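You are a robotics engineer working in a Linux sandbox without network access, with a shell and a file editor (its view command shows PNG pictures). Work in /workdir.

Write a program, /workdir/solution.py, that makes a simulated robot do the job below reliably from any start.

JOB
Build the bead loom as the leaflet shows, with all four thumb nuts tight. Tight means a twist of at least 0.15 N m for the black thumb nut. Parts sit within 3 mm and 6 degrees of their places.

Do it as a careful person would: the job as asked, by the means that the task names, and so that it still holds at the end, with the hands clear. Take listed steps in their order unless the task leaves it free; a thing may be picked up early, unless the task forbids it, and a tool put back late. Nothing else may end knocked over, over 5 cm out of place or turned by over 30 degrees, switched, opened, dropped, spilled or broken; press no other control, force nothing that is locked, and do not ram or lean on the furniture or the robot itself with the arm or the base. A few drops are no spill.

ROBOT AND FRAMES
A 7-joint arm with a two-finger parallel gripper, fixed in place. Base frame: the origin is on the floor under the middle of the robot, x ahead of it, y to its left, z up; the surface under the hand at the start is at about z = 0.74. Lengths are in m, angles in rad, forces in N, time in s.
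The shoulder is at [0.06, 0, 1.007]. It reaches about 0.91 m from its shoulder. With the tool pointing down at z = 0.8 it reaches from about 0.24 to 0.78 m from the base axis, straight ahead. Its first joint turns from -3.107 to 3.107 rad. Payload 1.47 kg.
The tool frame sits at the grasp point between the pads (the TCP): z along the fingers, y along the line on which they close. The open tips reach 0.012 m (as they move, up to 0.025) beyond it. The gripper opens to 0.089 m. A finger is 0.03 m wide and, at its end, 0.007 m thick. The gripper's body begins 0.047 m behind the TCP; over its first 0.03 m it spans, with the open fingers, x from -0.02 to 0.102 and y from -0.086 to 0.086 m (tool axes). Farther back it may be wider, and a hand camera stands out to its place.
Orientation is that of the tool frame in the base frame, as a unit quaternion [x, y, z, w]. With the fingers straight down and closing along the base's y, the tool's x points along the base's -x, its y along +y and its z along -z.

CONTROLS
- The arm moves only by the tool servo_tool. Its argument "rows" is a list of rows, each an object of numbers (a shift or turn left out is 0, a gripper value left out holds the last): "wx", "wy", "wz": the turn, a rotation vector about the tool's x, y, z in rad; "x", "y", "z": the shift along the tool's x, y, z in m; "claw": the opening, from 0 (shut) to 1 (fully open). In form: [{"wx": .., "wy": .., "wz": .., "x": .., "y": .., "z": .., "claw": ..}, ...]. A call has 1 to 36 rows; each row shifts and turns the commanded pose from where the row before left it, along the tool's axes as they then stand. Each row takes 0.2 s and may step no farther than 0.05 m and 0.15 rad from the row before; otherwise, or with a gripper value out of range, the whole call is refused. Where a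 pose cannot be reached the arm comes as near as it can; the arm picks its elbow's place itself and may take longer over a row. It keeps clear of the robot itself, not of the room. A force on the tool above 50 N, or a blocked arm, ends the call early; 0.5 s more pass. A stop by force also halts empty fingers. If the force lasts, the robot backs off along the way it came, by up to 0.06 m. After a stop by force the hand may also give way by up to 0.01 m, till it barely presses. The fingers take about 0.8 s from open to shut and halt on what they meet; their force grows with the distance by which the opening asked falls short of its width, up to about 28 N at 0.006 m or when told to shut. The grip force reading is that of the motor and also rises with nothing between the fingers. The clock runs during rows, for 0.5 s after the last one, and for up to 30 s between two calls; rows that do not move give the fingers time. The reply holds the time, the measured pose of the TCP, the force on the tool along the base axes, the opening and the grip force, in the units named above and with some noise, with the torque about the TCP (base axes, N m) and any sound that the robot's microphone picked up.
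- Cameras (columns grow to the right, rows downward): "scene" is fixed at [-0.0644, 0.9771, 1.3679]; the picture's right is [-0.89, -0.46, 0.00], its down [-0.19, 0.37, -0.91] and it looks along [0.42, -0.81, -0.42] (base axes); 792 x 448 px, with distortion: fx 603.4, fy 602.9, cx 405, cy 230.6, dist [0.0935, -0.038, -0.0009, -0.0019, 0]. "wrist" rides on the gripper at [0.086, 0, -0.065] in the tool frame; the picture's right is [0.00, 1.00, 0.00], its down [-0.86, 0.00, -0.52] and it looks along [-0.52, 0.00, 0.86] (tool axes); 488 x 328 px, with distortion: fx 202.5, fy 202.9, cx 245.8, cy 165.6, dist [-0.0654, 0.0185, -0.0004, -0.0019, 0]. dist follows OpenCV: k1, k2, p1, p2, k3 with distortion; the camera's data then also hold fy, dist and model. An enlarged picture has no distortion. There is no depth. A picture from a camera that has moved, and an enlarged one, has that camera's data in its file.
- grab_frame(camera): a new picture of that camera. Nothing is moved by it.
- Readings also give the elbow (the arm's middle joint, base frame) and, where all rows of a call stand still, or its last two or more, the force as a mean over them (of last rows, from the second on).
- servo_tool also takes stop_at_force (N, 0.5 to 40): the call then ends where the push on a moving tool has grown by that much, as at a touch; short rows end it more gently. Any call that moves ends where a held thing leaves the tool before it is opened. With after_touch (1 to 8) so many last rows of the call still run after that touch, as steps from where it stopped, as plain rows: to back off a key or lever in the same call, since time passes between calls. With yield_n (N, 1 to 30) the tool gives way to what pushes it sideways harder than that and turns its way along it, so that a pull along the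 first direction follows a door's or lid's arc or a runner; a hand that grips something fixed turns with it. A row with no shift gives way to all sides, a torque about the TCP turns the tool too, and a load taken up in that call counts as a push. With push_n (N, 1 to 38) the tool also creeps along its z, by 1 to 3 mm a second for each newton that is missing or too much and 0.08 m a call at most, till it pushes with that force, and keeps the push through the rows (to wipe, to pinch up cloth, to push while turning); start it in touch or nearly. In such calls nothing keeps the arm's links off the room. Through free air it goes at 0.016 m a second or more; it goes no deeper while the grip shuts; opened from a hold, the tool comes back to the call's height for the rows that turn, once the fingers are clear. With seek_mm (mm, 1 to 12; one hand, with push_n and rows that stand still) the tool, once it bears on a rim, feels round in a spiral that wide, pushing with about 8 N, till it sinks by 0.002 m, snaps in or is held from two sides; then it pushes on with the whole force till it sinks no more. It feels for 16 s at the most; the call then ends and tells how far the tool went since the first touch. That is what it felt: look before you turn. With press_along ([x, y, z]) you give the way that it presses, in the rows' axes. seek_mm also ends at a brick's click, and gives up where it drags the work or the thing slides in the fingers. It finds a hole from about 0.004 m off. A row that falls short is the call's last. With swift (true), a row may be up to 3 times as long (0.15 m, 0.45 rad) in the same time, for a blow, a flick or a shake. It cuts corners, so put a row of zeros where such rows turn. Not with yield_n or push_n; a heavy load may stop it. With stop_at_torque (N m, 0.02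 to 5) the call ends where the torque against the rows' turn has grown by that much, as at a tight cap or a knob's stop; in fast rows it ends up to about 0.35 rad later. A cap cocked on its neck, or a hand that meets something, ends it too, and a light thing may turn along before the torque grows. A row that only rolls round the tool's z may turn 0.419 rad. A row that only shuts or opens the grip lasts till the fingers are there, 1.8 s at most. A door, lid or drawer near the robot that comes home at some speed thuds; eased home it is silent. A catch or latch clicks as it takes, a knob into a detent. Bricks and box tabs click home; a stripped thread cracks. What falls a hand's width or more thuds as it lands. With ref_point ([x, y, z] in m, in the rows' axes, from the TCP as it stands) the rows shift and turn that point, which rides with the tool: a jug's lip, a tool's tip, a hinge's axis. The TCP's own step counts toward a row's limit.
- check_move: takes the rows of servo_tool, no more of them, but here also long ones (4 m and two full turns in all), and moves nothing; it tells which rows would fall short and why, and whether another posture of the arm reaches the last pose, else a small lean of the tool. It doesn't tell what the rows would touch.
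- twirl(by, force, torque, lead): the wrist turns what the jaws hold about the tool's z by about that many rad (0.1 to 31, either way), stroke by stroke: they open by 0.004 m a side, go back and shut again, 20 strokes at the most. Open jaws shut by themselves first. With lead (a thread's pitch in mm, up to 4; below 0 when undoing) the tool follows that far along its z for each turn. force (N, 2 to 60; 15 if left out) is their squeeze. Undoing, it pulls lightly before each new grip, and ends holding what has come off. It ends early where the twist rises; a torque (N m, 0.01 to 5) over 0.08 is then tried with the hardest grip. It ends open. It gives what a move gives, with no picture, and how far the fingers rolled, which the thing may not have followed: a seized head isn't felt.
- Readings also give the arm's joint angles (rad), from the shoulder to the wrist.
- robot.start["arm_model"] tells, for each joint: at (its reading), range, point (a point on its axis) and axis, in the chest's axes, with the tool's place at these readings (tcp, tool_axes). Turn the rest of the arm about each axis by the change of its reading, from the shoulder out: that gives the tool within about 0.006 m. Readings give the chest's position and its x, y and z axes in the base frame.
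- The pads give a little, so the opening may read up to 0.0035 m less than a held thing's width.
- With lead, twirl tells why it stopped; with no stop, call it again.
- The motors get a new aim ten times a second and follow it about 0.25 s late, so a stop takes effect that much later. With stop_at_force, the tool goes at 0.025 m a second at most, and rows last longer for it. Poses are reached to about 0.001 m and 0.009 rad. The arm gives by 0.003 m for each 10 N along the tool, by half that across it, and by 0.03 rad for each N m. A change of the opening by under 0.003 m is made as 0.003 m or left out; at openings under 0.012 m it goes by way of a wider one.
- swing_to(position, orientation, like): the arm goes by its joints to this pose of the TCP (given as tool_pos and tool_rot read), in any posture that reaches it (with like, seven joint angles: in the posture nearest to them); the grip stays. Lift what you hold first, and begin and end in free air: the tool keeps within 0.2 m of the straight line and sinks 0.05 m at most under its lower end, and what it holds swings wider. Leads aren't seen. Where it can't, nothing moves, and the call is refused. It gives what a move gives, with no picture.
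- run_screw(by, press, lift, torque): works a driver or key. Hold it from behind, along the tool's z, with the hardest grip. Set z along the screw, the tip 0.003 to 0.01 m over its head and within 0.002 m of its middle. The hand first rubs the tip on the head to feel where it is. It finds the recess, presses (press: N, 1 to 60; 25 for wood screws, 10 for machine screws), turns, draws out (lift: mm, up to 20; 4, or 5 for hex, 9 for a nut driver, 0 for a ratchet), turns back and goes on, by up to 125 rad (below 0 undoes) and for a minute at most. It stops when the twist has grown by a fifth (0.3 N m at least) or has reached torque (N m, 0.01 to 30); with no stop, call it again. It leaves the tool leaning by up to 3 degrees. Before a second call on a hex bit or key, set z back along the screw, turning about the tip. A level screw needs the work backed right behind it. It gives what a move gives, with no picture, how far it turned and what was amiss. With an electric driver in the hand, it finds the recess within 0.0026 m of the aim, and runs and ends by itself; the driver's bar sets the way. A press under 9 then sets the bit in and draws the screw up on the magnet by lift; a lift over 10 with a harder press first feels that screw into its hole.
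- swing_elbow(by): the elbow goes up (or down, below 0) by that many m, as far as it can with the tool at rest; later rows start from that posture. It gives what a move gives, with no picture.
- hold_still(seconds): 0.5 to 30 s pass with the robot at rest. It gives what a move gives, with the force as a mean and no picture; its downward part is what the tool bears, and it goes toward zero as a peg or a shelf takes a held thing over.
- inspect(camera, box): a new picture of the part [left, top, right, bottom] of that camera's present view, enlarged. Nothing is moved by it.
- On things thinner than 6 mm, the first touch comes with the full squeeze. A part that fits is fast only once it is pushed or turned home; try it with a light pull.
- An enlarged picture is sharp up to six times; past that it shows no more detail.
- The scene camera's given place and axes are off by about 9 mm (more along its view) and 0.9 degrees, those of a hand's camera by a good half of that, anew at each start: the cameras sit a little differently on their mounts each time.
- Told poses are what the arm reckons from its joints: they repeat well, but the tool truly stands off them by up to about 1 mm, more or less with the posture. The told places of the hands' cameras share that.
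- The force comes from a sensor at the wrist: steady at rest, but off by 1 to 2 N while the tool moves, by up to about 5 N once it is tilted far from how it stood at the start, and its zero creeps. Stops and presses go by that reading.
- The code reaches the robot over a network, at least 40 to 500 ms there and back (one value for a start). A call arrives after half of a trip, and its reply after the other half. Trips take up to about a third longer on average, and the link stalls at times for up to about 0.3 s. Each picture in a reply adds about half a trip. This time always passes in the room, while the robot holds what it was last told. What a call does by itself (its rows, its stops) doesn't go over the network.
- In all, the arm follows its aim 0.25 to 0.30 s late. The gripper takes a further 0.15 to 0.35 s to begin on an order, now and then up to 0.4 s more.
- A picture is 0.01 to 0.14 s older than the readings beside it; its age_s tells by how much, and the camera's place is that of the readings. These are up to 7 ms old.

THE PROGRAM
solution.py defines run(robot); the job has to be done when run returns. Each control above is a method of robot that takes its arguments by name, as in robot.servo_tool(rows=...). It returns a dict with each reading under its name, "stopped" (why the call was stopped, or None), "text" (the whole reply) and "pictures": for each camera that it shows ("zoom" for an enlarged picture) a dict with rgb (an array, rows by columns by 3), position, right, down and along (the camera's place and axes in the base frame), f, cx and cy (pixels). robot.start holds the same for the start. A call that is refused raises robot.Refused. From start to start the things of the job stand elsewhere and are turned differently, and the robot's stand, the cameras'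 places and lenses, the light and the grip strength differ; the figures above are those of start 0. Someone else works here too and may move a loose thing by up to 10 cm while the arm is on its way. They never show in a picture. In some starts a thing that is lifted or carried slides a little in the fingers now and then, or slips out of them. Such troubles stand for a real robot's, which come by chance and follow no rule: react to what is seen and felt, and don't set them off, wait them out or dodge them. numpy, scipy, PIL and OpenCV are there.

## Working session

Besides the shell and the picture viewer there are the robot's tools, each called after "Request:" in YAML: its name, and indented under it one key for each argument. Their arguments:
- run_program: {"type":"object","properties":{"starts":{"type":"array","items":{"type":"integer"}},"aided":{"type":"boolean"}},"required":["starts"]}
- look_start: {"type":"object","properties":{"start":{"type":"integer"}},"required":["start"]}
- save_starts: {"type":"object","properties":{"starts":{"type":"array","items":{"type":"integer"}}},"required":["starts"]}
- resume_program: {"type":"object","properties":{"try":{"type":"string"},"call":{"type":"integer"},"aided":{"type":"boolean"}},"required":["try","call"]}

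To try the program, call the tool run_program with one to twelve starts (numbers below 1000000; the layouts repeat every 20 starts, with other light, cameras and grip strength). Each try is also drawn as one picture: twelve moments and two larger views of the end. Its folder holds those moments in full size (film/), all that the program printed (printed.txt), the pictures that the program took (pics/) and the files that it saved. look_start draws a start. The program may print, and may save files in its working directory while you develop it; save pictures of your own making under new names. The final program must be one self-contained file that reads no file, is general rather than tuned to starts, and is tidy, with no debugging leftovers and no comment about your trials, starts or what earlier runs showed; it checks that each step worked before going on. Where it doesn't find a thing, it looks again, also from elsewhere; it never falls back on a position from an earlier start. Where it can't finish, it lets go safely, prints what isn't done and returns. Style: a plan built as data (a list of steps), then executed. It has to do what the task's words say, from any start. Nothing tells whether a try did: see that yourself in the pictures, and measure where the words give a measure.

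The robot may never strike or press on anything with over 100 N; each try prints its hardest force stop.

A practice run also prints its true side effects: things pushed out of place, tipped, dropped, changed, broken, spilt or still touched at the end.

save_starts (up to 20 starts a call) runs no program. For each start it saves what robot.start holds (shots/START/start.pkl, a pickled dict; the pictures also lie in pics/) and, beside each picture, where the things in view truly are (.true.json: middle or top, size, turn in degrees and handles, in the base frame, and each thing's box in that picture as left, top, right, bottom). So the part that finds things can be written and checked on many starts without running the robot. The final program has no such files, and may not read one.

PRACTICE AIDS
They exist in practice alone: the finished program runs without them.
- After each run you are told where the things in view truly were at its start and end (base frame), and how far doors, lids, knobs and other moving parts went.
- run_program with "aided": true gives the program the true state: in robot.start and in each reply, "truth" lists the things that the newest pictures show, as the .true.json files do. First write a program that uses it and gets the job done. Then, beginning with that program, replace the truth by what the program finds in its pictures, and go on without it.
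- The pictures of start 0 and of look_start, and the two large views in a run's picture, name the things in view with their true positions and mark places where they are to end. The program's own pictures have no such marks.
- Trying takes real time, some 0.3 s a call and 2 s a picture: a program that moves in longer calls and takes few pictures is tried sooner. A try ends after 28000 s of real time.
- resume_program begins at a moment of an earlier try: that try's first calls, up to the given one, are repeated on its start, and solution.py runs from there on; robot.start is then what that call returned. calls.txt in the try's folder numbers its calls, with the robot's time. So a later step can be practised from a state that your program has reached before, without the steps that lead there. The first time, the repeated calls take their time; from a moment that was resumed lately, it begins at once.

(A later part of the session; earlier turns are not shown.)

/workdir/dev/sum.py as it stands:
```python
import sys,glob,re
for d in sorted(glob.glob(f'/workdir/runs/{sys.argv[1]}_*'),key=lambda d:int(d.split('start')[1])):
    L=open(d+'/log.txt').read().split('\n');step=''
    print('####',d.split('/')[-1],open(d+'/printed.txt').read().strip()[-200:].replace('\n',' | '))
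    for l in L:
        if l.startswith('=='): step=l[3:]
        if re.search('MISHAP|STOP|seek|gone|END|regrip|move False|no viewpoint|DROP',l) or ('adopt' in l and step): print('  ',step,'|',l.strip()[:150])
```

```bash
cd /workdir; ls; ls src dev; wc -l src/*; python dev/sum.py 013 | head -150
```

```text
build.sh
dev
pics
runs
shots
solution.py
src
start0
dev:
base.py
coarse.py
e1.py
e2.py
e3.py
fake.py
he6.pkl
he6b.pkl
hooks.py
k1.py
k2.py
lib.py
m1.py
m2.py
m3.pkl
m3.py
m4.py
m5.py
m6.py
m7.py
m8.py
mj.py
mont.py
p1.py
p1b.py
p2.py
ref.pkl
s1.py
s2.py
s3.py
src_v1
sum.py
sv.py
t1.py
v1.py
v2.py
v3.py
v4.py
v5.py
v6.py
vis0.py
x_subset.py

src:
a_geometry.py
b_shapes.py
b_things.py
b_vision.py
c_arm.py
d_plan.py
e_scene.py
f_work.py
g_job.py
   70 src/a_geometry.py
  150 src/b_shapes.py
  150 src/b_things.py
  168 src/b_vision.py
  136 src/c_arm.py
  167 src/d_plan.py
  262 src/e_scene.py
  151 src/f_work.py
  290 src/g_job.py
 1544 total
#### 013_start40 arm was blocked (arm near the robot's body); the commanded pose is now the measured one | Not done: thumb nut 1, thumb nut 2, thumb nut 3, thumb nut 4, comb 1, comb 2, pin 1, pin 2, red reel, white reel
   thumb nut 1 293.1 | regrip [ -0.41  -1.56 252.88]
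   thumb nut 1 293.1 | MISHAP the thumb nut is not seated [0.5  0.03 0.8 ] 341.2
   thumb nut 1 293.1 | STOP stopped in row 4: the arm was blocked (arm near the robot's body); the commanded pose is now the measured one [0.49 0.03 1.11] [-0.5   1.17  0.65
   thumb nut 1 293.1 | MISHAP stopped in row 4: the arm was blocked (arm near the robot's body); the commanded pose is now the measured one [0.49 0.03 1.11] 344.5
   thumb nut 1 293.1 | adopt thumb nut 0.494 [500.3   34.21 810.58] up [ 0.01 -0.    1.  ] red 0.0
   thumb nut 1 293.1 | regrip [  0.31   0.63 235.89]
   thumb nut 1 293.1 | MISHAP the thumb nut is not seated [0.5  0.03 0.8 ] 466.7
   thumb nut 1 293.1 | STOP stopped in row 6: the force on the tool passed its limit at 103 N (the readings are from after the stop); the commanded pose is now the measured 
   thumb nut 1 293.1 | MISHAP stopped in row 6: the force on the tool passed its limit at 103 N (the readings are from after the stop); the commanded pose is now the measure
   thumb nut 1 293.1 | gone pin [0.55 0.14 0.77]
   thumb nut 1 293.1 | adopt pin 0.548 [557.99 147.85 772.05] up [ 0.1  -0.02  0.99] red 0.0
   thumb nut 1 293.1 | adopt thumb nut 0.488 [500.12  34.37 810.09] up [0.04 0.01 1.  ] red 0.0
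   thumb nut 1 293.1 | regrip [ -0.46  -0.79 235.15]
   thumb nut 1 293.1 | MISHAP the thumb nut is not seated [0.5  0.03 0.8 ] 530.8
   thumb nut 1 293.1 | STOP stopped in row 5: the arm was blocked (arm near the robot's body); the commanded pose is now the measured one [0.47 0.04 1.11] [ 0.61  1.18 -0.64
   thumb nut 1 293.1 | MISHAP stopped in row 5: the arm was blocked (arm near the robot's body); the commanded pose is now the measured one [0.47 0.04 1.11] 534.2
   thumb nut 1 293.1 | STOP stopped in row 1: the arm was blocked (arm near the robot's body); the commanded pose is now the measured one [0.48 0.03 1.1 ] [ 0.61  1.18 -0.64
   thumb nut 1 293.1 | MISHAP stopped in row 1: the arm was blocked (arm near the robot's body); the commanded pose is now the measured one [0.48 0.03 1.1 ] 536.1
   thumb nut 1 293.1 | adopt thumb nut 0.439 [500.17  34.29 810.46] up [ 0.01 -0.01  1.  ] red 0.0
   thumb nut 1 293.1 | regrip [  0.79  -0.16 234.52]
   thumb nut 1 293.1 | MISHAP the thumb nut is not seated [0.5  0.03 0.8 ] 590.6
   thumb nut 1 293.1 | STOP stopped in row 4: the arm was blocked (arm near the robot's body); the commanded pose is now the measured one [0.49 0.04 1.11] [ 0.61  1.18 -0.61
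   thumb nut 1 293.1 | MISHAP stopped in row 4: the arm was blocked (arm near the robot's body); the commanded pose is now the measured one [0.49 0.04 1.11] 593.9
   thumb nut 1 293.1 | END 594.9 ['thumb nut 1', 'thumb nut 2', 'thumb nut 3', 'thumb nut 4', 'comb 1', 'comb 2', 'pin 1', 'pin 2', 'red reel', 'white reel']
#### 013_start41 Stopped: thumb nut 1: the arm fell short | Not done: thumb nut 1, thumb nut 2, thumb nut 3, thumb nut 4, comb 1, comb 2, pin 1, pin 2, red reel, white reel
   roller 2 250.9 | seek 1.7 stopped in row 4: it sank and bears again, or is held from two sides; the commanded pose is now the measured one 281.1
   thumb nut 1 287.3 | STOP the arm fell short [0.28 0.38 0.97] [ 1.12  1.13 -0.05  0.5  -0.11  2.66 -0.17] 0.036 [0.6, 1.3, 0.5]
   thumb nut 1 287.3 | MISHAP the arm fell short [0.28 0.38 0.97] 317.7
   thumb nut 1 287.3 | STOP the arm fell short [0.28 0.38 0.97] [ 1.07  1.16  0.14  0.45 -0.21  2.69 -0.09] 0.036 [0.2, 0.7, 0.4]
   thumb nut 1 287.3 | MISHAP the arm fell short [0.28 0.38 0.97] 348.9
   thumb nut 1 287.3 | STOP the arm fell short [0.28 0.38 0.97] [0.95 1.18 0.15 0.42 0.06 2.7  0.23] 0.036 [0.1, 1.4, 0.6]
   thumb nut 1 287.3 | MISHAP the arm fell short [0.28 0.38 0.97] 379.5
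   thumb nut 1 287.3 | STOP the arm fell short [0.28 0.38 0.97] [ 1.07  1.12  0.13  0.52 -0.2   2.66 -0.09] 0.036 [0.4, 1.0, 1.0]
   thumb nut 1 287.3 | MISHAP the arm fell short [0.28 0.38 0.97] 411.5
   thumb nut 1 287.3 | STOP the arm fell short [0.28 0.38 0.97] [ 1.13  1.18 -0.1   0.41 -0.09  2.71 -0.19] 0.036 [0.6, 1.1, 0.9]
   thumb nut 1 287.3 | MISHAP the arm fell short [0.28 0.38 0.97] 442.7
   thumb nut 1 287.3 | STOP the arm fell short [0.28 0.38 0.97] [ 1.09  1.19  0.09  0.4  -0.19  2.72 -0.12] 0.036 [1.0, 1.2, 0.7]
   thumb nut 1 287.3 | MISHAP the arm fell short [0.28 0.38 0.97] 472.3
   thumb nut 1 287.3 | STOP the arm fell short [0.28 0.38 0.97] [ 1.08  1.16  0.09  0.46 -0.19  2.69 -0.1 ] 0.036 [0.1, 1.4, 1.0]
   thumb nut 1 287.3 | MISHAP the arm fell short [0.28 0.38 0.97] 504.2
   thumb nut 1 287.3 | STOP the arm fell short [0.28 0.38 0.97] [ 1.14  1.17 -0.14  0.43 -0.06  2.7  -0.2 ] 0.036 [0.8, 1.2, 0.8]
   thumb nut 1 287.3 | MISHAP the arm fell short [0.28 0.38 0.97] 535.6
   thumb nut 1 287.3 | STOP the arm fell short [0.28 0.38 0.97] [ 1.06  1.13  0.15  0.51 -0.21  2.67 -0.06] 0.036 [0.4, 1.1, 0.4]
   thumb nut 1 287.3 | MISHAP the arm fell short [0.28 0.38 0.97] 563.9
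   thumb nut 1 287.3 | END 565.5 ['thumb nut 1', 'thumb nut 2', 'thumb nut 3', 'thumb nut 4', 'comb 1', 'comb 2', 'pin 1', 'pin 2', 'red reel', 'white reel']
#### 013_start42 Stopped: thumb nut 1: the arm fell short | Not done: thumb nut 1, thumb nut 2, thumb nut 3, thumb nut 4, comb 1, comb 2, pin 1, pin 2, red reel, white reel
   post 1 47.3 | seek -1.0 stopped in row 4: it sank and bears again, or is held from two sides; the commanded pose is now the measured one 113.6
   post 2 118.0 | seek -1.2 None 163.2
   post 4 196.3 | seek -0.6 stopped in row 4: it sank and bears again, or is held from two sides; the commanded pose is now the measured one 229.3
   roller 1 233.7 | seek 2.1 stopped in row 4: it sank and bears again, or is held from two sides; the commanded pose is now the measured one 263.2
   thumb nut 1 299.0 | STOP the arm fell short [0.65 0.29 0.89] [ 0.46  1.16  0.02  0.44 -0.03  1.76 -0.01] 0.036 [-0.2, 0.1, -0.4]
   thumb nut 1 299.0 | MISHAP the arm fell short [0.65 0.29 0.89] 326.4
   thumb nut 1 299.0 | STOP the arm fell short [0.65 0.29 0.89] [ 0.45  1.18  0.02  0.39 -0.01  1.77 -0.02] 0.036 [-0.1, -0.1, -0.2]
   thumb nut 1 299.0 | MISHAP the arm fell short [0.65 0.29 0.89] 351.3
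   thumb nut 1 299.0 | STOP the arm fell short [0.65 0.29 0.89] [ 0.45  1.16  0.02  0.43 -0.02  1.75 -0.01] 0.036 [-0.2, 0.2, -0.1]
   thumb nut 1 299.0 | MISHAP the arm fell short [0.65 0.29 0.89] 375.1
   thumb nut 1 299.0 | STOP the arm fell short [0.65 0.29 0.89] [ 0.46  1.14  0.    0.47  0.    1.73 -0.  ] 0.036 [-0.1, 0.1, -0.1]
   thumb nut 1 299.0 | MISHAP the arm fell short [0.65 0.29 0.89] 398.2
   thumb nut 1 299.0 | STOP the arm fell short [0.65 0.29 0.89] [ 0.46  1.19 -0.01  0.37  0.01  1.78 -0.03] 0.036 [0.3, 0.1, -0.8]
   thumb nut 1 299.0 | MISHAP the arm fell short [0.65 0.29 0.89] 421.7
   thumb nut 1 299.0 | STOP the arm fell short [0.65 0.29 0.89] [ 0.46  1.19 -0.01  0.38  0.01  1.78 -0.03] 0.036 [0.3, -0.1, -0.1]
   thumb nut 1 299.0 | MISHAP the arm fell short [0.65 0.29 0.89] 445.5
   thumb nut 1 299.0 | STOP the arm fell short [0.65 0.29 0.89] [ 0.47  1.13 -0.03  0.5   0.03  1.71 -0.03] 0.036 [-0.2, -0.3, -0.6]
   thumb nut 1 299.0 | MISHAP the arm fell short [0.65 0.29 0.89] 470.1
   thumb nut 1 299.0 | STOP the arm fell short [0.65 0.29 0.89] [ 0.45  1.2   0.04  0.35 -0.04  1.79 -0.02] 0.036 [0.2, 0.0, 0.0]
   thumb nut 1 299.0 | MISHAP the arm fell short [0.65 0.29 0.89] 494.5
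   thumb nut 1 299.0 | STOP the arm fell short [0.65 0.29 0.89] [ 0.46  1.12 -0.01  0.51  0.01  1.72 -0.03] 0.036 [0.2, -0.1, -0.4]
   thumb nut 1 299.0 | MISHAP the arm fell short [0.65 0.29 0.89] 519.0
   thumb nut 1 299.0 | END 520.3 ['thumb nut 1', 'thumb nut 2', 'thumb nut 3', 'thumb nut 4', 'comb 1', 'comb 2', 'pin 1', 'pin 2', 'red reel', 'white reel']
#### 013_start43 Stopped: thumb nut 1: the arm fell short | Not done: thumb nut 1, thumb nut 2, thumb nut 3, thumb nut 4, comb 1, comb 2, pin 1, pin 2, red reel, white reel
   post 3 138.6 | seek -1.2 None 180.8
   post 4 185.2 | seek -0.6 stopped in row 4: it sank and bears again, or is held from two sides; the commanded pose is now the measured one 219.0
   roller 1 223.5 | seek -1.1 stopped in row 4: it sank and bears again, or is held from two sides; the commanded pose is now the measured one 254.1
   roller 2 258.4 | seek -2.7 None 302.6
   thumb nut 1 306.8 | STOP the arm fell short [0.32 0.51 0.93] [ 1.11  1.13 -0.04  0.39  0.04  2.15  0.01] 0.036 [0.0, 0.3, -0.6]
   thumb nut 1 306.8 | MISHAP the arm fell short [0.32 0.51 0.93] 333.6
   thumb nut 1 306.8 | STOP the arm fell short [0.32 0.5  0.93] [ 1.08  1.14  0.07  0.37 -0.05  2.17  0.04] 0.036 [0.6, 0.4, -0.3]
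   thumb nut 1 306.8 | MISHAP the arm fell short [0.32 0.5  0.93] 357.5
   thumb nut 1 306.8 | STOP the arm fell short [0.31 0.5  0.93] [ 1.08  1.12  0.1   0.41 -0.07  2.15  0.08] 0.036 [0.1, 0.6, -0.5]
   thumb nut 1 306.8 | MISHAP the arm fell short [0.31 0.5  0.93] 381.6
   thumb nut 1 306.8 | STOP the arm fell short [0.32 0.51 0.93] [ 1.11  1.08 -0.03  0.48  0.03  2.11  0.07] 0.036 [0.5, 0.5, -0.6]
   thumb nut 1 306.8 | MISHAP the arm fell short [0.32 0.51 0.93] 406.2
   thumb nut 1 306.8 | STOP the arm fell short [0.32 0.5  0.93] [ 1.08  1.13  0.09  0.38 -0.07  2.16  0.11] 0.036 [0.4, 0.4, -0.5]
   thumb nut 1 306.8 | MISHAP the arm fell short [0.32 0.5  0.93] 429.7
   thumb nut 1 306.8 | STOP the arm fell short [0.31 0.5  0.93] [ 1.11  1.12 -0.04  0.41  0.03  2.15  0.05] 0.036 [0.3, 0.4, -0.5]
   thumb nut 1 306.8 | MISHAP the arm fell short [0.31 0.5  0.93] 454.8
   thumb nut 1 306.8 | STOP the arm fell short [0.31 0.5  0.93] [ 1.07  1.09  0.11  0.46 -0.08  2.13  0.09] 0.036 [0.4, 0.4, -0.3]
   thumb nut 1 306.8 | MISHAP the arm fell short [0.31 0.5  0.93] 478.2
   thumb nut 1 306.8 | STOP the arm fell short [0.31 0.5  0.93] [ 1.11  1.11 -0.02  0.42  0.02  2.14  0.06] 0.036 [0.4, 0.1, -0.3]
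   thumb nut 1 306.8 | MISHAP the arm fell short [0.31 0.5  0.93] 502.9
   thumb nut 1 306.8 | STOP the arm fell short [0.31 0.5  0.93] [ 1.09  1.15  0.08  0.36 -0.06  2.17  0.09] 0.036 [0.1, 0.5, -0.5]
   thumb nut 1 306.8 | MISHAP the arm fell short [0.31 0.5  0.93] 526.4
   thumb nut 1 306.8 | END 527.4 ['thumb nut 1', 'thumb nut 2', 'thumb nut 3', 'thumb nut 4', 'comb 1', 'comb 2', 'pin 1', 'pin 2', 'red reel', 'white reel']
#### 013_start44 Stopped: roller 1: the arm fell short | Not done: roller 1, roller 2, thumb nut 1, thumb nut 2, thumb nut 3, thumb nut 4, comb 1, comb 2, pin 1, pin 2, red reel, white reel
   post 1 55.7 | adopt post 0.319 [460.03 119.12 760.33] up [0.04 0.01 1.  ] red 0.0
   post 3 227.1 | MISHAP the post is not where it was [0.46 0.12 0.76] 240.5
   post 3 227.1 | adopt post 0.503 [452.56 117.49 761.48] up [-0.  0. -1.] red 0.0
   post 3 227.1 | move False cost 0.6 5.7 3.7 width 0.018 0.032 0.026
   roller 1 378.5 | STOP the arm fell short [0.35 0.34 0.85] [ 0.03  1.43  1.68  1.79  1.73 -1.65 -3.06] 0.034 [0.2, 0.5, -0.5]
   roller 1 378.5 | MISHAP the arm fell short [0.35 0.34 0.85] 380.9
   roller 1 378.5 | STOP the arm fell short [0.35 0.34 0.85] [ 0.03  1.42  1.68  1.79  1.73 -1.65 -3.06] 0.089 [-0.2, 0.2, -0.5]
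   roller 1 378.5 | MISHAP the arm fell short [0.35 0.34 0.85] 383.9
   roller 1 378.5 | STOP the arm fell short [0.35 0.34 0.85] [ 0.05  1.41  1.68  1.78  1.74 -1.66 -3.06] 0.089 [-0.2, 0.4, -0.4]
   roller 1 378.5 | MISHAP the arm fell short [0.35 0.34 0.85] 385.8
   roller 1 378.5 | STOP the arm fell short [0.35 0.34 0.85] [ 0.05  1.41  1.68  1.79  1.74 -1.66 -3.06] 0.089 [0.0, 0.4, -0.1]
   roller 1 378.5 | MISHAP the arm fell short [0.35 0.34 0.85] 388.6
   roller 1 378.5 | STOP the arm fell short [0.35 0.34 0.86] [ 0.05  1.41  1.68  1.79  1.75 -1.66 -3.05] 0.089 [-0.3, 0.1, -0.4]
   roller 1 378.5 | MISHAP the arm fell short [0.35 0.34 0.86] 391.4
   roller 1 378.5 | STOP the arm fell short [0.35 0.34 0.86] [ 0.05  1.4   1.68  1.79  1.74 -1.67 -3.06] 0.089 [0.0, 0.3, -0.4]
   roller 1 378.5 | MISHAP the arm fell short [0.35 0.34 0.86] 393.4
   roller 1 378.5 | STOP the arm fell short [0.35 0.34 0.86] [ 0.05  1.38  1.68  1.8   1.76 -1.65 -3.06] 0.089 [-0.1, 0.3, -0.2]
   roller 1 378.5 | MISHAP the arm fell short [0.35 0.34 0.86] 395.4
   roller 1 378.5 | STOP the arm fell short [0.34 0.34 0.86] [ 0.05  1.37  1.68  1.8   1.76 -1.66 -3.05] 0.089 [0.0, 0.1, -0.2]
   roller 1 378.5 | MISHAP the arm fell short [0.34 0.34 0.86] 397.4
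   roller 1 378.5 | STOP the arm fell short [0.34 0.34 0.86] [ 0.07  1.37  1.68  1.79  1.77 -1.66 -3.06] 0.089 [-0.1, 0.6, -0.1]
   roller 1 378.5 | MISHAP the arm fell short [0.34 0.34 0.86] 399.3
   roller 1 378.5 | END 400.3 ['roller 1', 'roller 2', 'thumb nut 1', 'thumb nut 2', 'thumb nut 3', 'thumb nut 4', 'comb 1', 'comb 2', 'pin 1', 'pin 2', 'red reel', 'whit
#### 013_start45 Stopped: thumb nut 1: the arm fell short | Not done: thumb nut 1, thumb nut 2, thumb nut 3, thumb nut 4, comb 1, comb 2, pin 1, pin 2, red reel, white reel
   post 1 48.5 | seek -0.7 stopped in row 4: it sank and bears again, or is held from two sides; the commanded pose is now the measured one 105.3
   post 2 109.7 | seek -0.6 None 153.6
   thumb nut 1 273.7 | seek 5.1 stopped in row 4: it sank and bears again, or is held from two sides; the commanded pose is now the measured one 305.3
   thumb nut 1 273.7 | STOP the arm fell short [0.34 0.29 1.05] [ 0.84  1.08 -0.06  0.48 -0.04  2.91 -0.08] 0.035 [2.0, -0.8, 0.3]
   thumb nut 1 273.7 | MISHAP the arm fell short [0.34 0.29 1.05] 312.5
   thumb nut 1 273.7 | STOP the arm fell short [0.34 0.29 1.05] [ 0.81  1.08  0.03  0.47 -0.05  2.93 -0.02] 0.035 [1.9, -0.7, -0.1]
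   thumb nut 1 273.7 | MISHAP the arm fell short [0.34 0.29 1.05] 340.0
   thumb nut 1 273.7 | STOP the arm fell short [0.34 0.29 1.05] [ 0.79  1.13  0.12  0.39 -0.07  2.96  0.04] 0.036 [1.7, -1.1, -0.3]
   thumb nut 1 273.7 | MISHAP the arm fell short [0.34 0.29 1.05] 367.9
   thumb nut 1 273.7 | STOP the arm fell short [0.34 0.29 1.05] [ 0.84  1.13 -0.07  0.38 -0.04  2.97 -0.11] 0.035 [2.0, -0.6, 0.1]
   thumb nut 1 273.7 | MISHAP the arm fell short [0.34 0.29 1.05] 395.9
   thumb nut 1 273.7 | STOP the arm fell short [0.34 0.29 1.05] [ 0.81  1.11  0.03  0.42 -0.06  2.95 -0.03] 0.036 [1.3, -0.5, -0.2]
   thumb nut 1 273.7 | MISHAP the arm fell short [0.34 0.29 1.05] 423.8
   thumb nut 1 273.7 | STOP the arm fell short [0.34 0.29 1.05] [ 0.79  1.1   0.11  0.43 -0.07  2.94  0.04] 0.036 [1.6, -0.4, 0.6]
   thumb nut 1 273.7 | MISHAP the arm fell short [0.34 0.29 1.05] 451.7
   thumb nut 1 273.7 | STOP the arm fell short [0.34 0.29 1.05] [ 0.77  1.07  0.14  0.51 -0.07  2.91  0.06] 0.036 [1.8, -0.7, 0.1]
   thumb nut 1 273.7 | MISHAP the arm fell short [0.34 0.29 1.05] 480.6
   thumb nut 1 273.7 | STOP the arm fell short [0.34 0.29 1.05] [ 0.79  1.13  0.15  0.39 -0.1   2.96  0.05] 0.036 [1.8, -0.6, -0.5]
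   thumb nut 1 273.7 | MISHAP the arm fell short [0.34 0.29 1.05] 508.4
   thumb nut 1 273.7 | STOP the arm fell short [0.34 0.29 1.05] [ 0.84  1.12 -0.06  0.41 -0.04  2.96 -0.08] 0.036 [1.9, -0.6, -0.1]
   thumb nut 1 273.7 | MISHAP the arm fell short [0.34 0.29 1.05] 536.7
   thumb nut 1 273.7 | END 537.9 ['thumb nut 1', 'thumb nut 2', 'thumb nut 3', 'thumb nut 4', 'comb 1', 'comb 2', 'pin 1', 'pin 2', 'red reel', 'white reel']
#### 013_start46 Stopped: thumb nut 1: the arm fell short | Not done: thumb nut 1, thumb nut 2, thumb nut 3, thumb nut 4, comb 1, comb 2, pin 1, pin 2, red reel, white reel
   post 1 50.0 | seek -0.5 stopped in row 4: it sank and bears again, or is held from two sides; the commanded pose is now the measured one 116.4
   post 4 205.0 | STOP stopped in row 7: the held thing left the tool; the commanded pose is now the measured one [0.12 0.55 0.85] [ 1.63  0.41 -0.19  1.84  0.1   0.9  
   post 4 205.0 | MISHAP the post is not in the fingers [0.12 0.55 0.84] 217.3
   post 4 205.0 | adopt post 0.638 [118.5  550.68 767.12] up [ 0. -0.  1.] red 0.0
   thumb nut 1 359.2 | STOP the arm fell short [0.43 0.17 1.01] [0.26 1.27 0.38 0.41 0.14 2.97 0.5 ] 0.036 [0.0, -0.6, 0.2]
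   thumb nut 1 359.2 | MISHAP the arm fell short [0.43 0.17 1.01] 386.8
   thumb nut 1 359.2 | STOP the arm fell short [0.43 0.17 1.01] [0.23 1.33 0.59 0.35 0.1  2.99 0.68] 0.036 [-0.5, 0.2, 0.6]
   thumb nut 1 359.2 | MISHAP the arm fell short [0.43 0.17 1.01] 418.1
```

```bash
cd /workdir; cat src/a_geometry* src/b_shapes* src/b_things*
```

```text
"""Builds the bead loom: posts, rollers, thumb nuts, combs, pins and reels, as the leaflet orders them."""
import contextlib
import itertools
from dataclasses import dataclass, field
from functools import cache, cached_property

import cv2
import numpy as np
from scipy.spatial.transform import Rotation

MM = 1e-3
X, Y, Z = np.eye(3)


# ---------------------------------------------------------------- poses (4 x 4 matrices)

def pose(at=(0, 0, 0), turn=(0, 0, 0)):
    """A pose from a position and a rotation vector or matrix."""
    T = np.eye(4)
    T[:3, :3] = turn if np.ndim(turn) == 2 else cv2.Rodrigues(np.asarray(turn, float))[0]
    T[:3, 3] = at
    return T


def flat(x, y, z, yaw=0.0):
    return pose((x, y, z), (0, 0, yaw))


def inv(T):
    return pose(-T[:3, :3].T @ T[:3, 3], T[:3, :3].T)


def apply(T, points):
    return np.asarray(points) @ T[:3, :3].T + T[:3, 3]


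def shifted(T, by):
    return pose(T[:3, 3] + by, T[:3, :3])


def rotvec(T):
    return Rotation.from_matrix(T[:3, :3]).as_rotvec()


def yaw_of(T):
    return np.arctan2(T[1, 0], T[0, 0])


def wrap(angle):
    return (angle + np.pi) % (2 * np.pi) - np.pi


def unit(v):
    return v / (np.linalg.norm(v, axis=-1, keepdims=True) + 1e-12)


def norm(v):
    return float(np.linalg.norm(v))


def turn_between(a, b):
    """The shortest rotation vector that takes direction a to direction b."""
    axis = np.cross(a, b)
    return unit(axis) * np.arctan2(norm(axis), np.dot(a, b))


def grid(radius, step):
    """Level offsets on a square grid, the nearest first."""
    steps = np.arange(-round(radius / step), round(radius / step) + 1) * step
    return np.array(sorted(((x, y, 0) for x in steps for y in steps), key=lambda offset: np.hypot(*offset[:2])))


# ---------------------------------------------------------------- shapes

def spaced(low, high, spacing):
    count = max(2, round((high - low) / spacing))
    return low + (np.arange(count) + 0.5) * (high - low) / count


def circle(radius, spacing):
    """Evenly spread directions round the z axis."""
    angles = spaced(0, 2 * np.pi, min(spacing / radius, 0.5))
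    return np.c_[np.cos(angles), np.sin(angles), 0 * angles]


class Shape:
    """A union of solids in a thing's own frame, with its edges and skin. Given in mm, kept in m.

    blocks: (x0, x1, y0, y1, z0, z1); rods: (x, y, z0, z1, radius);
    fuzz: blocks that show no clear edges; holes: (x, y, z, radius) and slots: (x0, x1, y0, y1, z),
    which are mouths in level faces.
    """

    def __init__(self, blocks=(), rods=(), fuzz=(), holes=(), slots=(), spacing=2.5):
        self.blocks = np.reshape([*blocks, *fuzz], (-1, 3, 2)) * MM
        self.sharp = self.blocks[:len(blocks)]
        self.rods = np.reshape(rods, (-1, 5)) * MM
        self.holes = np.reshape(holes, (-1, 4)) * MM
        self.slots = np.reshape(slots, (-1, 5)) * MM
        self.spacing = spacing * MM

    def gap(self, points):
        """The signed distance of each point from the shape."""
        low, high = self.blocks[..., 0], self.blocks[..., 1]
        beyond = np.maximum(low - points[:, None], points[:, None] - high)
        x, y, z0, z1, radius = self.rods.T
        aside = np.hypot(points[:, :1] - x, points[:, 1:2] - y) - radius
        past = np.stack([aside, np.maximum(z0 - points[:, 2:], points[:, 2:] - z1)], -1)
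        gaps = [np.linalg.norm(np.maximum(d, 0), axis=-1) + np.minimum(d.max(-1), 0) for d in (beyond, past)]
        return np.hstack(gaps).min(1)

    def hides(self, points, eye, margin=-0.15 * MM):
        """Which points have this shape, grown by margin, between them and the eye."""
        rays = eye - points
        rays[abs(rays) < 1e-9] = 1e-9
        hidden = np.zeros(len(points), bool)
        for low, high in self.blocks.transpose(0, 2, 1):
            a, b = (low - margin - points) / rays, (high + margin - points) / rays
            hidden |= np.minimum(np.maximum(a, b).min(1), 1) > np.maximum(np.minimum(a, b).max(1), 0)
        for x, y, z0, z1, radius in self.rods:
            offsets = points[:, :2] - (x, y)
            square, along = (rays[:, :2] ** 2).sum(1), (offsets * rays[:, :2]).sum(1)
            chord = np.sqrt(np.maximum(along ** 2 - square * ((offsets ** 2).sum(1) - (radius + margin) ** 2), 0))
            a, b = (z0 - margin - points[:, 2]) / rays[:, 2], (z1 + margin - points[:, 2]) / rays[:, 2]
            enter = np.maximum((-along - chord) / square, np.minimum(a, b))
            leave = np.minimum((-along + chord) / square, np.maximum(a, b))
            hidden |= np.minimum(leave, 1) > np.maximum(enter, 0)
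        return hidden

    def box_edges(self, box, axes):
        for axis in axes:
            others = [i for i in range(3) if i != axis]
            for corner in set(itertools.product(*box[others])):
                steps = spaced(*box[axis], self.spacing)
                points = np.zeros((len(steps), 3))
                points[:, axis], points[:, others] = steps, corner
                yield points, *(np.tile(np.eye(3)[i], (len(steps), 1)) for i in (axis, *others))

    def ring_edge(self, x, y, z, radius):
        out = circle(radius, self.spacing)
        return (x, y, z) + radius * out, np.cross(Z, out), out, np.tile(Z, (len(out), 1))

    @cached_property
    def edges(self):
        """Points on the outer creases and on the mouths, with their tangents."""
        creases = [edge for box in self.sharp for edge in self.box_edges(box, range(3))]
        creases += [self.ring_edge(x, y, z, radius) for x, y, *ends, radius in self.rods for z in ends]
        points, tangents, a, b = map(np.vstack, zip(*creases))
        filled = sum(self.gap(points + 0.1 * MM * (i * a + j * b)) < 0 for i in (-1, 1) for j in (-1, 1))
        mouths = [self.ring_edge(*hole) for hole in self.holes]
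        for *outline, z in self.slots:
            mouths += self.box_edges(np.reshape([*outline, z, z], (3, 2)), range(2))
        return (np.vstack([points[filled == 1], *(mouth[0] for mouth in mouths)]),
                np.vstack([tangents[filled == 1], *(mouth[1] for mouth in mouths)]))

    def outline(self, eye):
        """The edges and the rods' flanks that are seen from the eye."""
        points, tangents = [self.edges[0]], [self.edges[1]]
        for x, y, z0, z1, radius in self.rods:
            bearing = np.arctan2(eye[1] - y, eye[0] - x)
            half = np.arccos(min(1, radius / np.hypot(eye[0] - x, eye[1] - y)))
            heights = spaced(z0, z1, min(self.spacing, 2.5 * MM))[:, None]
            for angle in (bearing - half, bearing + half):
                points.append((x + radius * np.cos(angle), y + radius * np.sin(angle), 0) + heights * Z)
                tangents.append(np.tile(Z, (len(heights), 1)))
        points, tangents = np.vstack(points), np.vstack(tangents)
        seen = ~self.hides(points, eye)
        return points[seen], tangents[seen]

    @cached_property
    def skin(self):
        """Points spread over the surface."""
        faces = []
        for box in self.blocks:
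            steps = [np.linspace(*ends, len(spaced(*ends, 1.5 * self.spacing)) + 1) for ends in box]
            faces.append(np.stack(np.meshgrid(*steps), -1).reshape(-1, 3))
        for x, y, z0, z1, radius in self.rods:
            for r in np.arange(radius, 0, -1.5 * self.spacing):
                for z in np.linspace(z0, z1, len(spaced(z0, z1, 1.5 * self.spacing)) + 1):
                    faces.append((x, y, z) + r * circle(r, 1.5 * self.spacing))
        points = np.vstack(faces)
        return points[self.gap(points) > -1e-6]

    @cached_property
    def corners(self):
        return np.array([corner for box in self.blocks for corner in itertools.product(*box)])

    @cached_property
    def middle(self):
        return (self.skin.min(0) + self.skin.max(0)) / 2

    @cached_property
    def radius(self):
        return np.linalg.norm(self.skin - self.middle, axis=1).max()

    @cached_property
    def core(self):
        """A few points inside the first solid."""
        x, y, z0, z1, radius = self.rods[0] if len(self.rods) else np.zeros(5)
        box = self.blocks[0] if len(self.blocks) else [(x - radius, x + radius), (y - radius, y + radius), (z0, z1)]
        return np.array(list(itertools.product(*(np.linspace(*ends, 5)[1:-1] for ends in box))))


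def tip_reach(opening):
    """How far the fingertips stand beyond the TCP."""
    return np.sqrt(0.055 ** 2 - (opening / 2 - 0.009) ** 2) - 0.030


PALM = [(-45, 45, -60, 60, -300, -77), (-72, -45, -20, 20, -130, -85)]
CAMERA_HOUSING = [(45, 106, -18, 18, -120, -45)]


@cache
def hand_shape(opening, camera=True):
    """The fingers, their links, the palm and the camera's housing, in the tool's frame."""
    y, tip = opening / 2 / MM, tip_reach(opening) / MM
    finger = [(15, y, y + 7, tip - 42, tip), (9, y + 7, y + 14, tip - 42, tip - 9),
              (16, y, y + 26, tip - 50, tip - 33), (20, 0, y + 42, -80, tip - 48)]
    return Shape(blocks=[(-x, x, *sorted((side * y0, side * y1)), z0, z1)
                         for x, y0, y1, z0, z1 in finger for side in (-1, 1)] + PALM + CAMERA_HOUSING * camera)


# ---------------------------------------------------------------- the things and the plan

TABLE = 0.74
FELT = 5 * MM
BED_TOP = 18 * MM
QUARTER = np.pi / 2
ENDS = (-1, 1)
CORNERS = [(end, side) for end in ENDS for side in ENDS]
SPINS = [flat(0, 0, 0, angle) for angle in np.arange(24) * np.pi / 12]


@dataclass(eq=False)
class Kind:
    """A sort of thing.

    hues: see View.hue. rests: how it can rest, from the handiest way to the worst, each as a turn and the yaw after
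    which it looks the same. turns: the poses in which it is the same thing. pinches: frames (y along the jaws'
    travel) with the width there, in mm. bites: how far the fingertips may go past such a frame, in mm.
    berth: its place in a tray, if it has one.
    """
    name: str
    shape: Shape
    hues: list = ()
    rests: list = field(default_factory=lambda: [(0 * X, np.pi)])
    turns: list = field(default_factory=lambda: [np.eye(4)])
    pinches: list = ()
    bites: tuple = ()
    berth: np.ndarray = None

    def resting(self, turn):
        """Its pose when it rests on the origin, turned like this."""
        T = pose(turn=turn) @ pose(-self.shape.middle)
        return shifted(T, -apply(T, self.shape.skin)[:, 2].min() * Z)

    def rest_of(self, T):
        """The number of the rest that is nearest to this pose."""
        return int(np.argmax([max((T @ turn)[2, :3] @ pose(turn=rest)[2, :3] for turn in self.turns)
                              for rest, _ in self.rests]))

    def stances(self, step, any_rest=False):
        """Its poses at rest on the origin, turned in steps that move its ends by about one and a half steps."""
        return [flat(0, 0, 0, yaw) @ self.resting(turn) for turn, period in self.rests[:None if any_rest else 1]
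                for yaw in np.linspace(0, period, int(period * self.shape.radius / (1.7 * step)) + 1, endpoint=False)]


def at_mm(x, y, z, yaw=0.0):
    return flat(x * MM, y * MM, z * MM, yaw)


def from_above(height, yaw=0.0, y=0):
    return at_mm(0, y, height, yaw) @ pose(turn=np.pi * X)


def with_flip(turns, height):
    return turns + [from_above(height) @ T for T in turns]


BED = Kind("bed", Shape(
    blocks=[(-170, 170, -70, 70, 0, 18)], rods=[(148 * end, 40 * side, 10, 66.5, 3) for end, side in CORNERS],
    holes=[(35 * end, 50, 18, 4.1) for end in ENDS],
    slots=[(95 * end - 4.25, 95 * end + 4.25, -45.25, 45.25, 18) for end in ENDS]
    + [(141 * end - 17.4, 141 * end + 17.4, 40 * side - 9.4, 40 * side + 9.4, 18) for end, side in CORNERS],
    spacing=4), [(0.42, -0.46)])
TRAY = Shape(blocks=[(-132.5, 132.5, -97.5, 97.5, 0, 5), (75, 105, -85, 85, 0, 17)]
             + [(135 * end - 2.5, 135 * end + 2.5, -102.5, 102.5, 0, 16) for end in ENDS]
             + [(-137.5, 137.5, 100 * side - 2.5, 100 * side + 2.5, 0, 16) for side in ENDS],
             fuzz=[(7, 33, 20, 60, 0, 9)], slots=[(-132.4, 132.4, -97.4, 97.4, 5)], spacing=6)
TRAYS = [Kind("green tray", TRAY, [(-0.45, -0.45)]), Kind("blue tray", TRAY, [(-0.15, 0.32)])]
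LEAFLET = Kind("leaflet", Shape(blocks=[(0, 1, -210, 210, 0, 297)], spacing=10), [(0.08, -0.1)])

POST = Kind("post", Shape(blocks=[(-2.4, 17, -9, 9, 0, 45), (-17, -11.6, -9, 9, 0, 45), (-17, 17, -9, 9, 0, 28.6)],
                          holes=[(7, 0, z, 3.75) for z in (0, 45)], spacing=2), [(0.27, -0.28)],
            rests=[(QUARTER * turn, 2 * np.pi) for turn in (0 * X, Y, -Y, X, -X, 2 * X)],
            pinches=[(from_above(z, yaw), width) for z in (33, 12) for yaw, width in ((0, 18), (QUARTER, 34))],
            bites=(12, 6, 0, -5))
ROLLER = Kind("roller", Shape(rods=[(0, 0, -29.4, 29.4, 10.45), (0, 0, -51.5, 51.5, 3.95)], spacing=2), [(0.2, -0.35)],
              rests=[(QUARTER * Y, np.pi)], turns=with_flip(SPINS[:1], 0),
              pinches=[(pose(turn=QUARTER * Y), 20.9)], bites=(5, 2, 0))
NUT = Kind("thumb nut", Shape(rods=[(0, 0, 0, 15, 12), (0, 0, 0, 3, 16), (0, 0, 0, 16, 11)],
                              holes=[(0, 0, z, 3.7) for z in (0, 16)], spacing=2), [(0.02, -0.08)],
           rests=[(0 * X, 0), (1.89 * Y, 2 * np.pi), (np.pi * X, 0)], turns=SPINS,
           pinches=[(from_above(10), 24), (from_above(2), 32)], bites=(5, 2, -1, -2, -2.7))
COMB = Kind("comb", Shape(blocks=[(-3.9, 3.9, -44.9, 44.9, 0, 52.3)], fuzz=[(-3, 3, -44.9, 44.9, 52, 58)]),
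            [(0.64, -0.1), (0.42, -0.1), (0.22, -0.05)], turns=SPINS[::12],
            rests=[(0 * X, np.pi), (QUARTER * X, 2 * np.pi), (QUARTER * Y, 2 * np.pi)],
            pinches=[(from_above(46, QUARTER, y), 7.8) for y in (0, -20, 20, -35, 35)]
            + [(at_mm(0, y, 29) @ pose(turn=QUARTER * X), 58) for y in (0, -30, 30)],
            bites=(12, 8, 5, 2), berth=at_mm(90, 25, 7))
PIN = Kind("pin", Shape(rods=[(0, 0, 1, 54, 4), (0, 0, 0, 55, 3)], spacing=2), [(0.33, -0.58), (0.24, -0.86)],
           rests=[(0 * X, 0), (QUARTER * Y, np.pi)], turns=with_flip(SPINS, 55),
           pinches=[(from_above(44), 8)], bites=(14, 8, 2.5, 0, -3), berth=at_mm(90, -60, 6.8))
REEL = Kind("reel", Shape(rods=[(0, 0, 0, 30, 13), (0, 0, 0, 3, 15), (0, 0, 27, 30, 15)],
                          holes=[(0, 0, z, 4.65) for z in (0, 30)], spacing=2), [(0.15, -0.22), (0.22, -0.35), (0.5, -0.25)],
            rests=[(0 * X, 0), (QUARTER * Y, np.pi)], turns=with_flip(SPINS, 30),
            pinches=[(from_above(z), 30) for z in (15, 26)], bites=(10, 5, 0))


@dataclass(eq=False)
class Step:
    """One part to fit.

    seat: its pose on the bed. rims: the heights above the seat at which it meets a guide, and thread: the height
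    from which it is screwed down, in mm. push: in N. red: a reel's colour.
    """
    name: str
    kind: Kind
    seat: np.ndarray
    rims: tuple
    push: float = 8.0
    thread: float = 0.0
    red: bool = False


@dataclass(eq=False)
class Thing:
    """Something in the room; a part that has been fitted knows its step."""
    kind: Kind
    pose: np.ndarray
    step: Step = None
    redness: float = 0.0

    @property
    def shape(self):
        return self.kind.shape

    @property
    def middle(self):
        return apply(self.pose, self.shape.middle)

    @property
    def skin(self):
        return apply(self.pose, self.shape.skin)


KINDS = [POST, ROLLER, NUT, COMB, PIN, REEL]
NUT_TORQUE = 0.25
PLAN = [
    *(Step(f"post {i}", POST, at_mm(141 * end, 40 * side, 12, np.pi * (end < 0)), (55, 6))
      for i, (end, side) in enumerate(CORNERS, 1)),
    *(Step(f"roller {i}", ROLLER, at_mm(134 * end, 0, 44.6, QUARTER) @ pose(turn=QUARTER * Y), (23, 16), push=5)
      for i, end in enumerate(ENDS, 1)),
    *(Step(f"thumb nut {i}", NUT, at_mm(148 * end, 40 * side, 57), (10,), push=6, thread=5.5)
      for i, (end, side) in enumerate(CORNERS, 1)),
    *(Step(f"comb {i}", COMB, at_mm(95 * end, 0, 8), (10,), push=10) for i, end in enumerate(ENDS, 1)),
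    *(Step(f"pin {i}", PIN, at_mm(35 * end, 50, 6), (12,), push=10) for i, end in enumerate(ENDS, 1)),
    Step("red reel", REEL, at_mm(-35, 50, 18), (45,), push=5, red=True),
    Step("white reel", REEL, at_mm(35, 50, 18), (45,), push=5),
]
```

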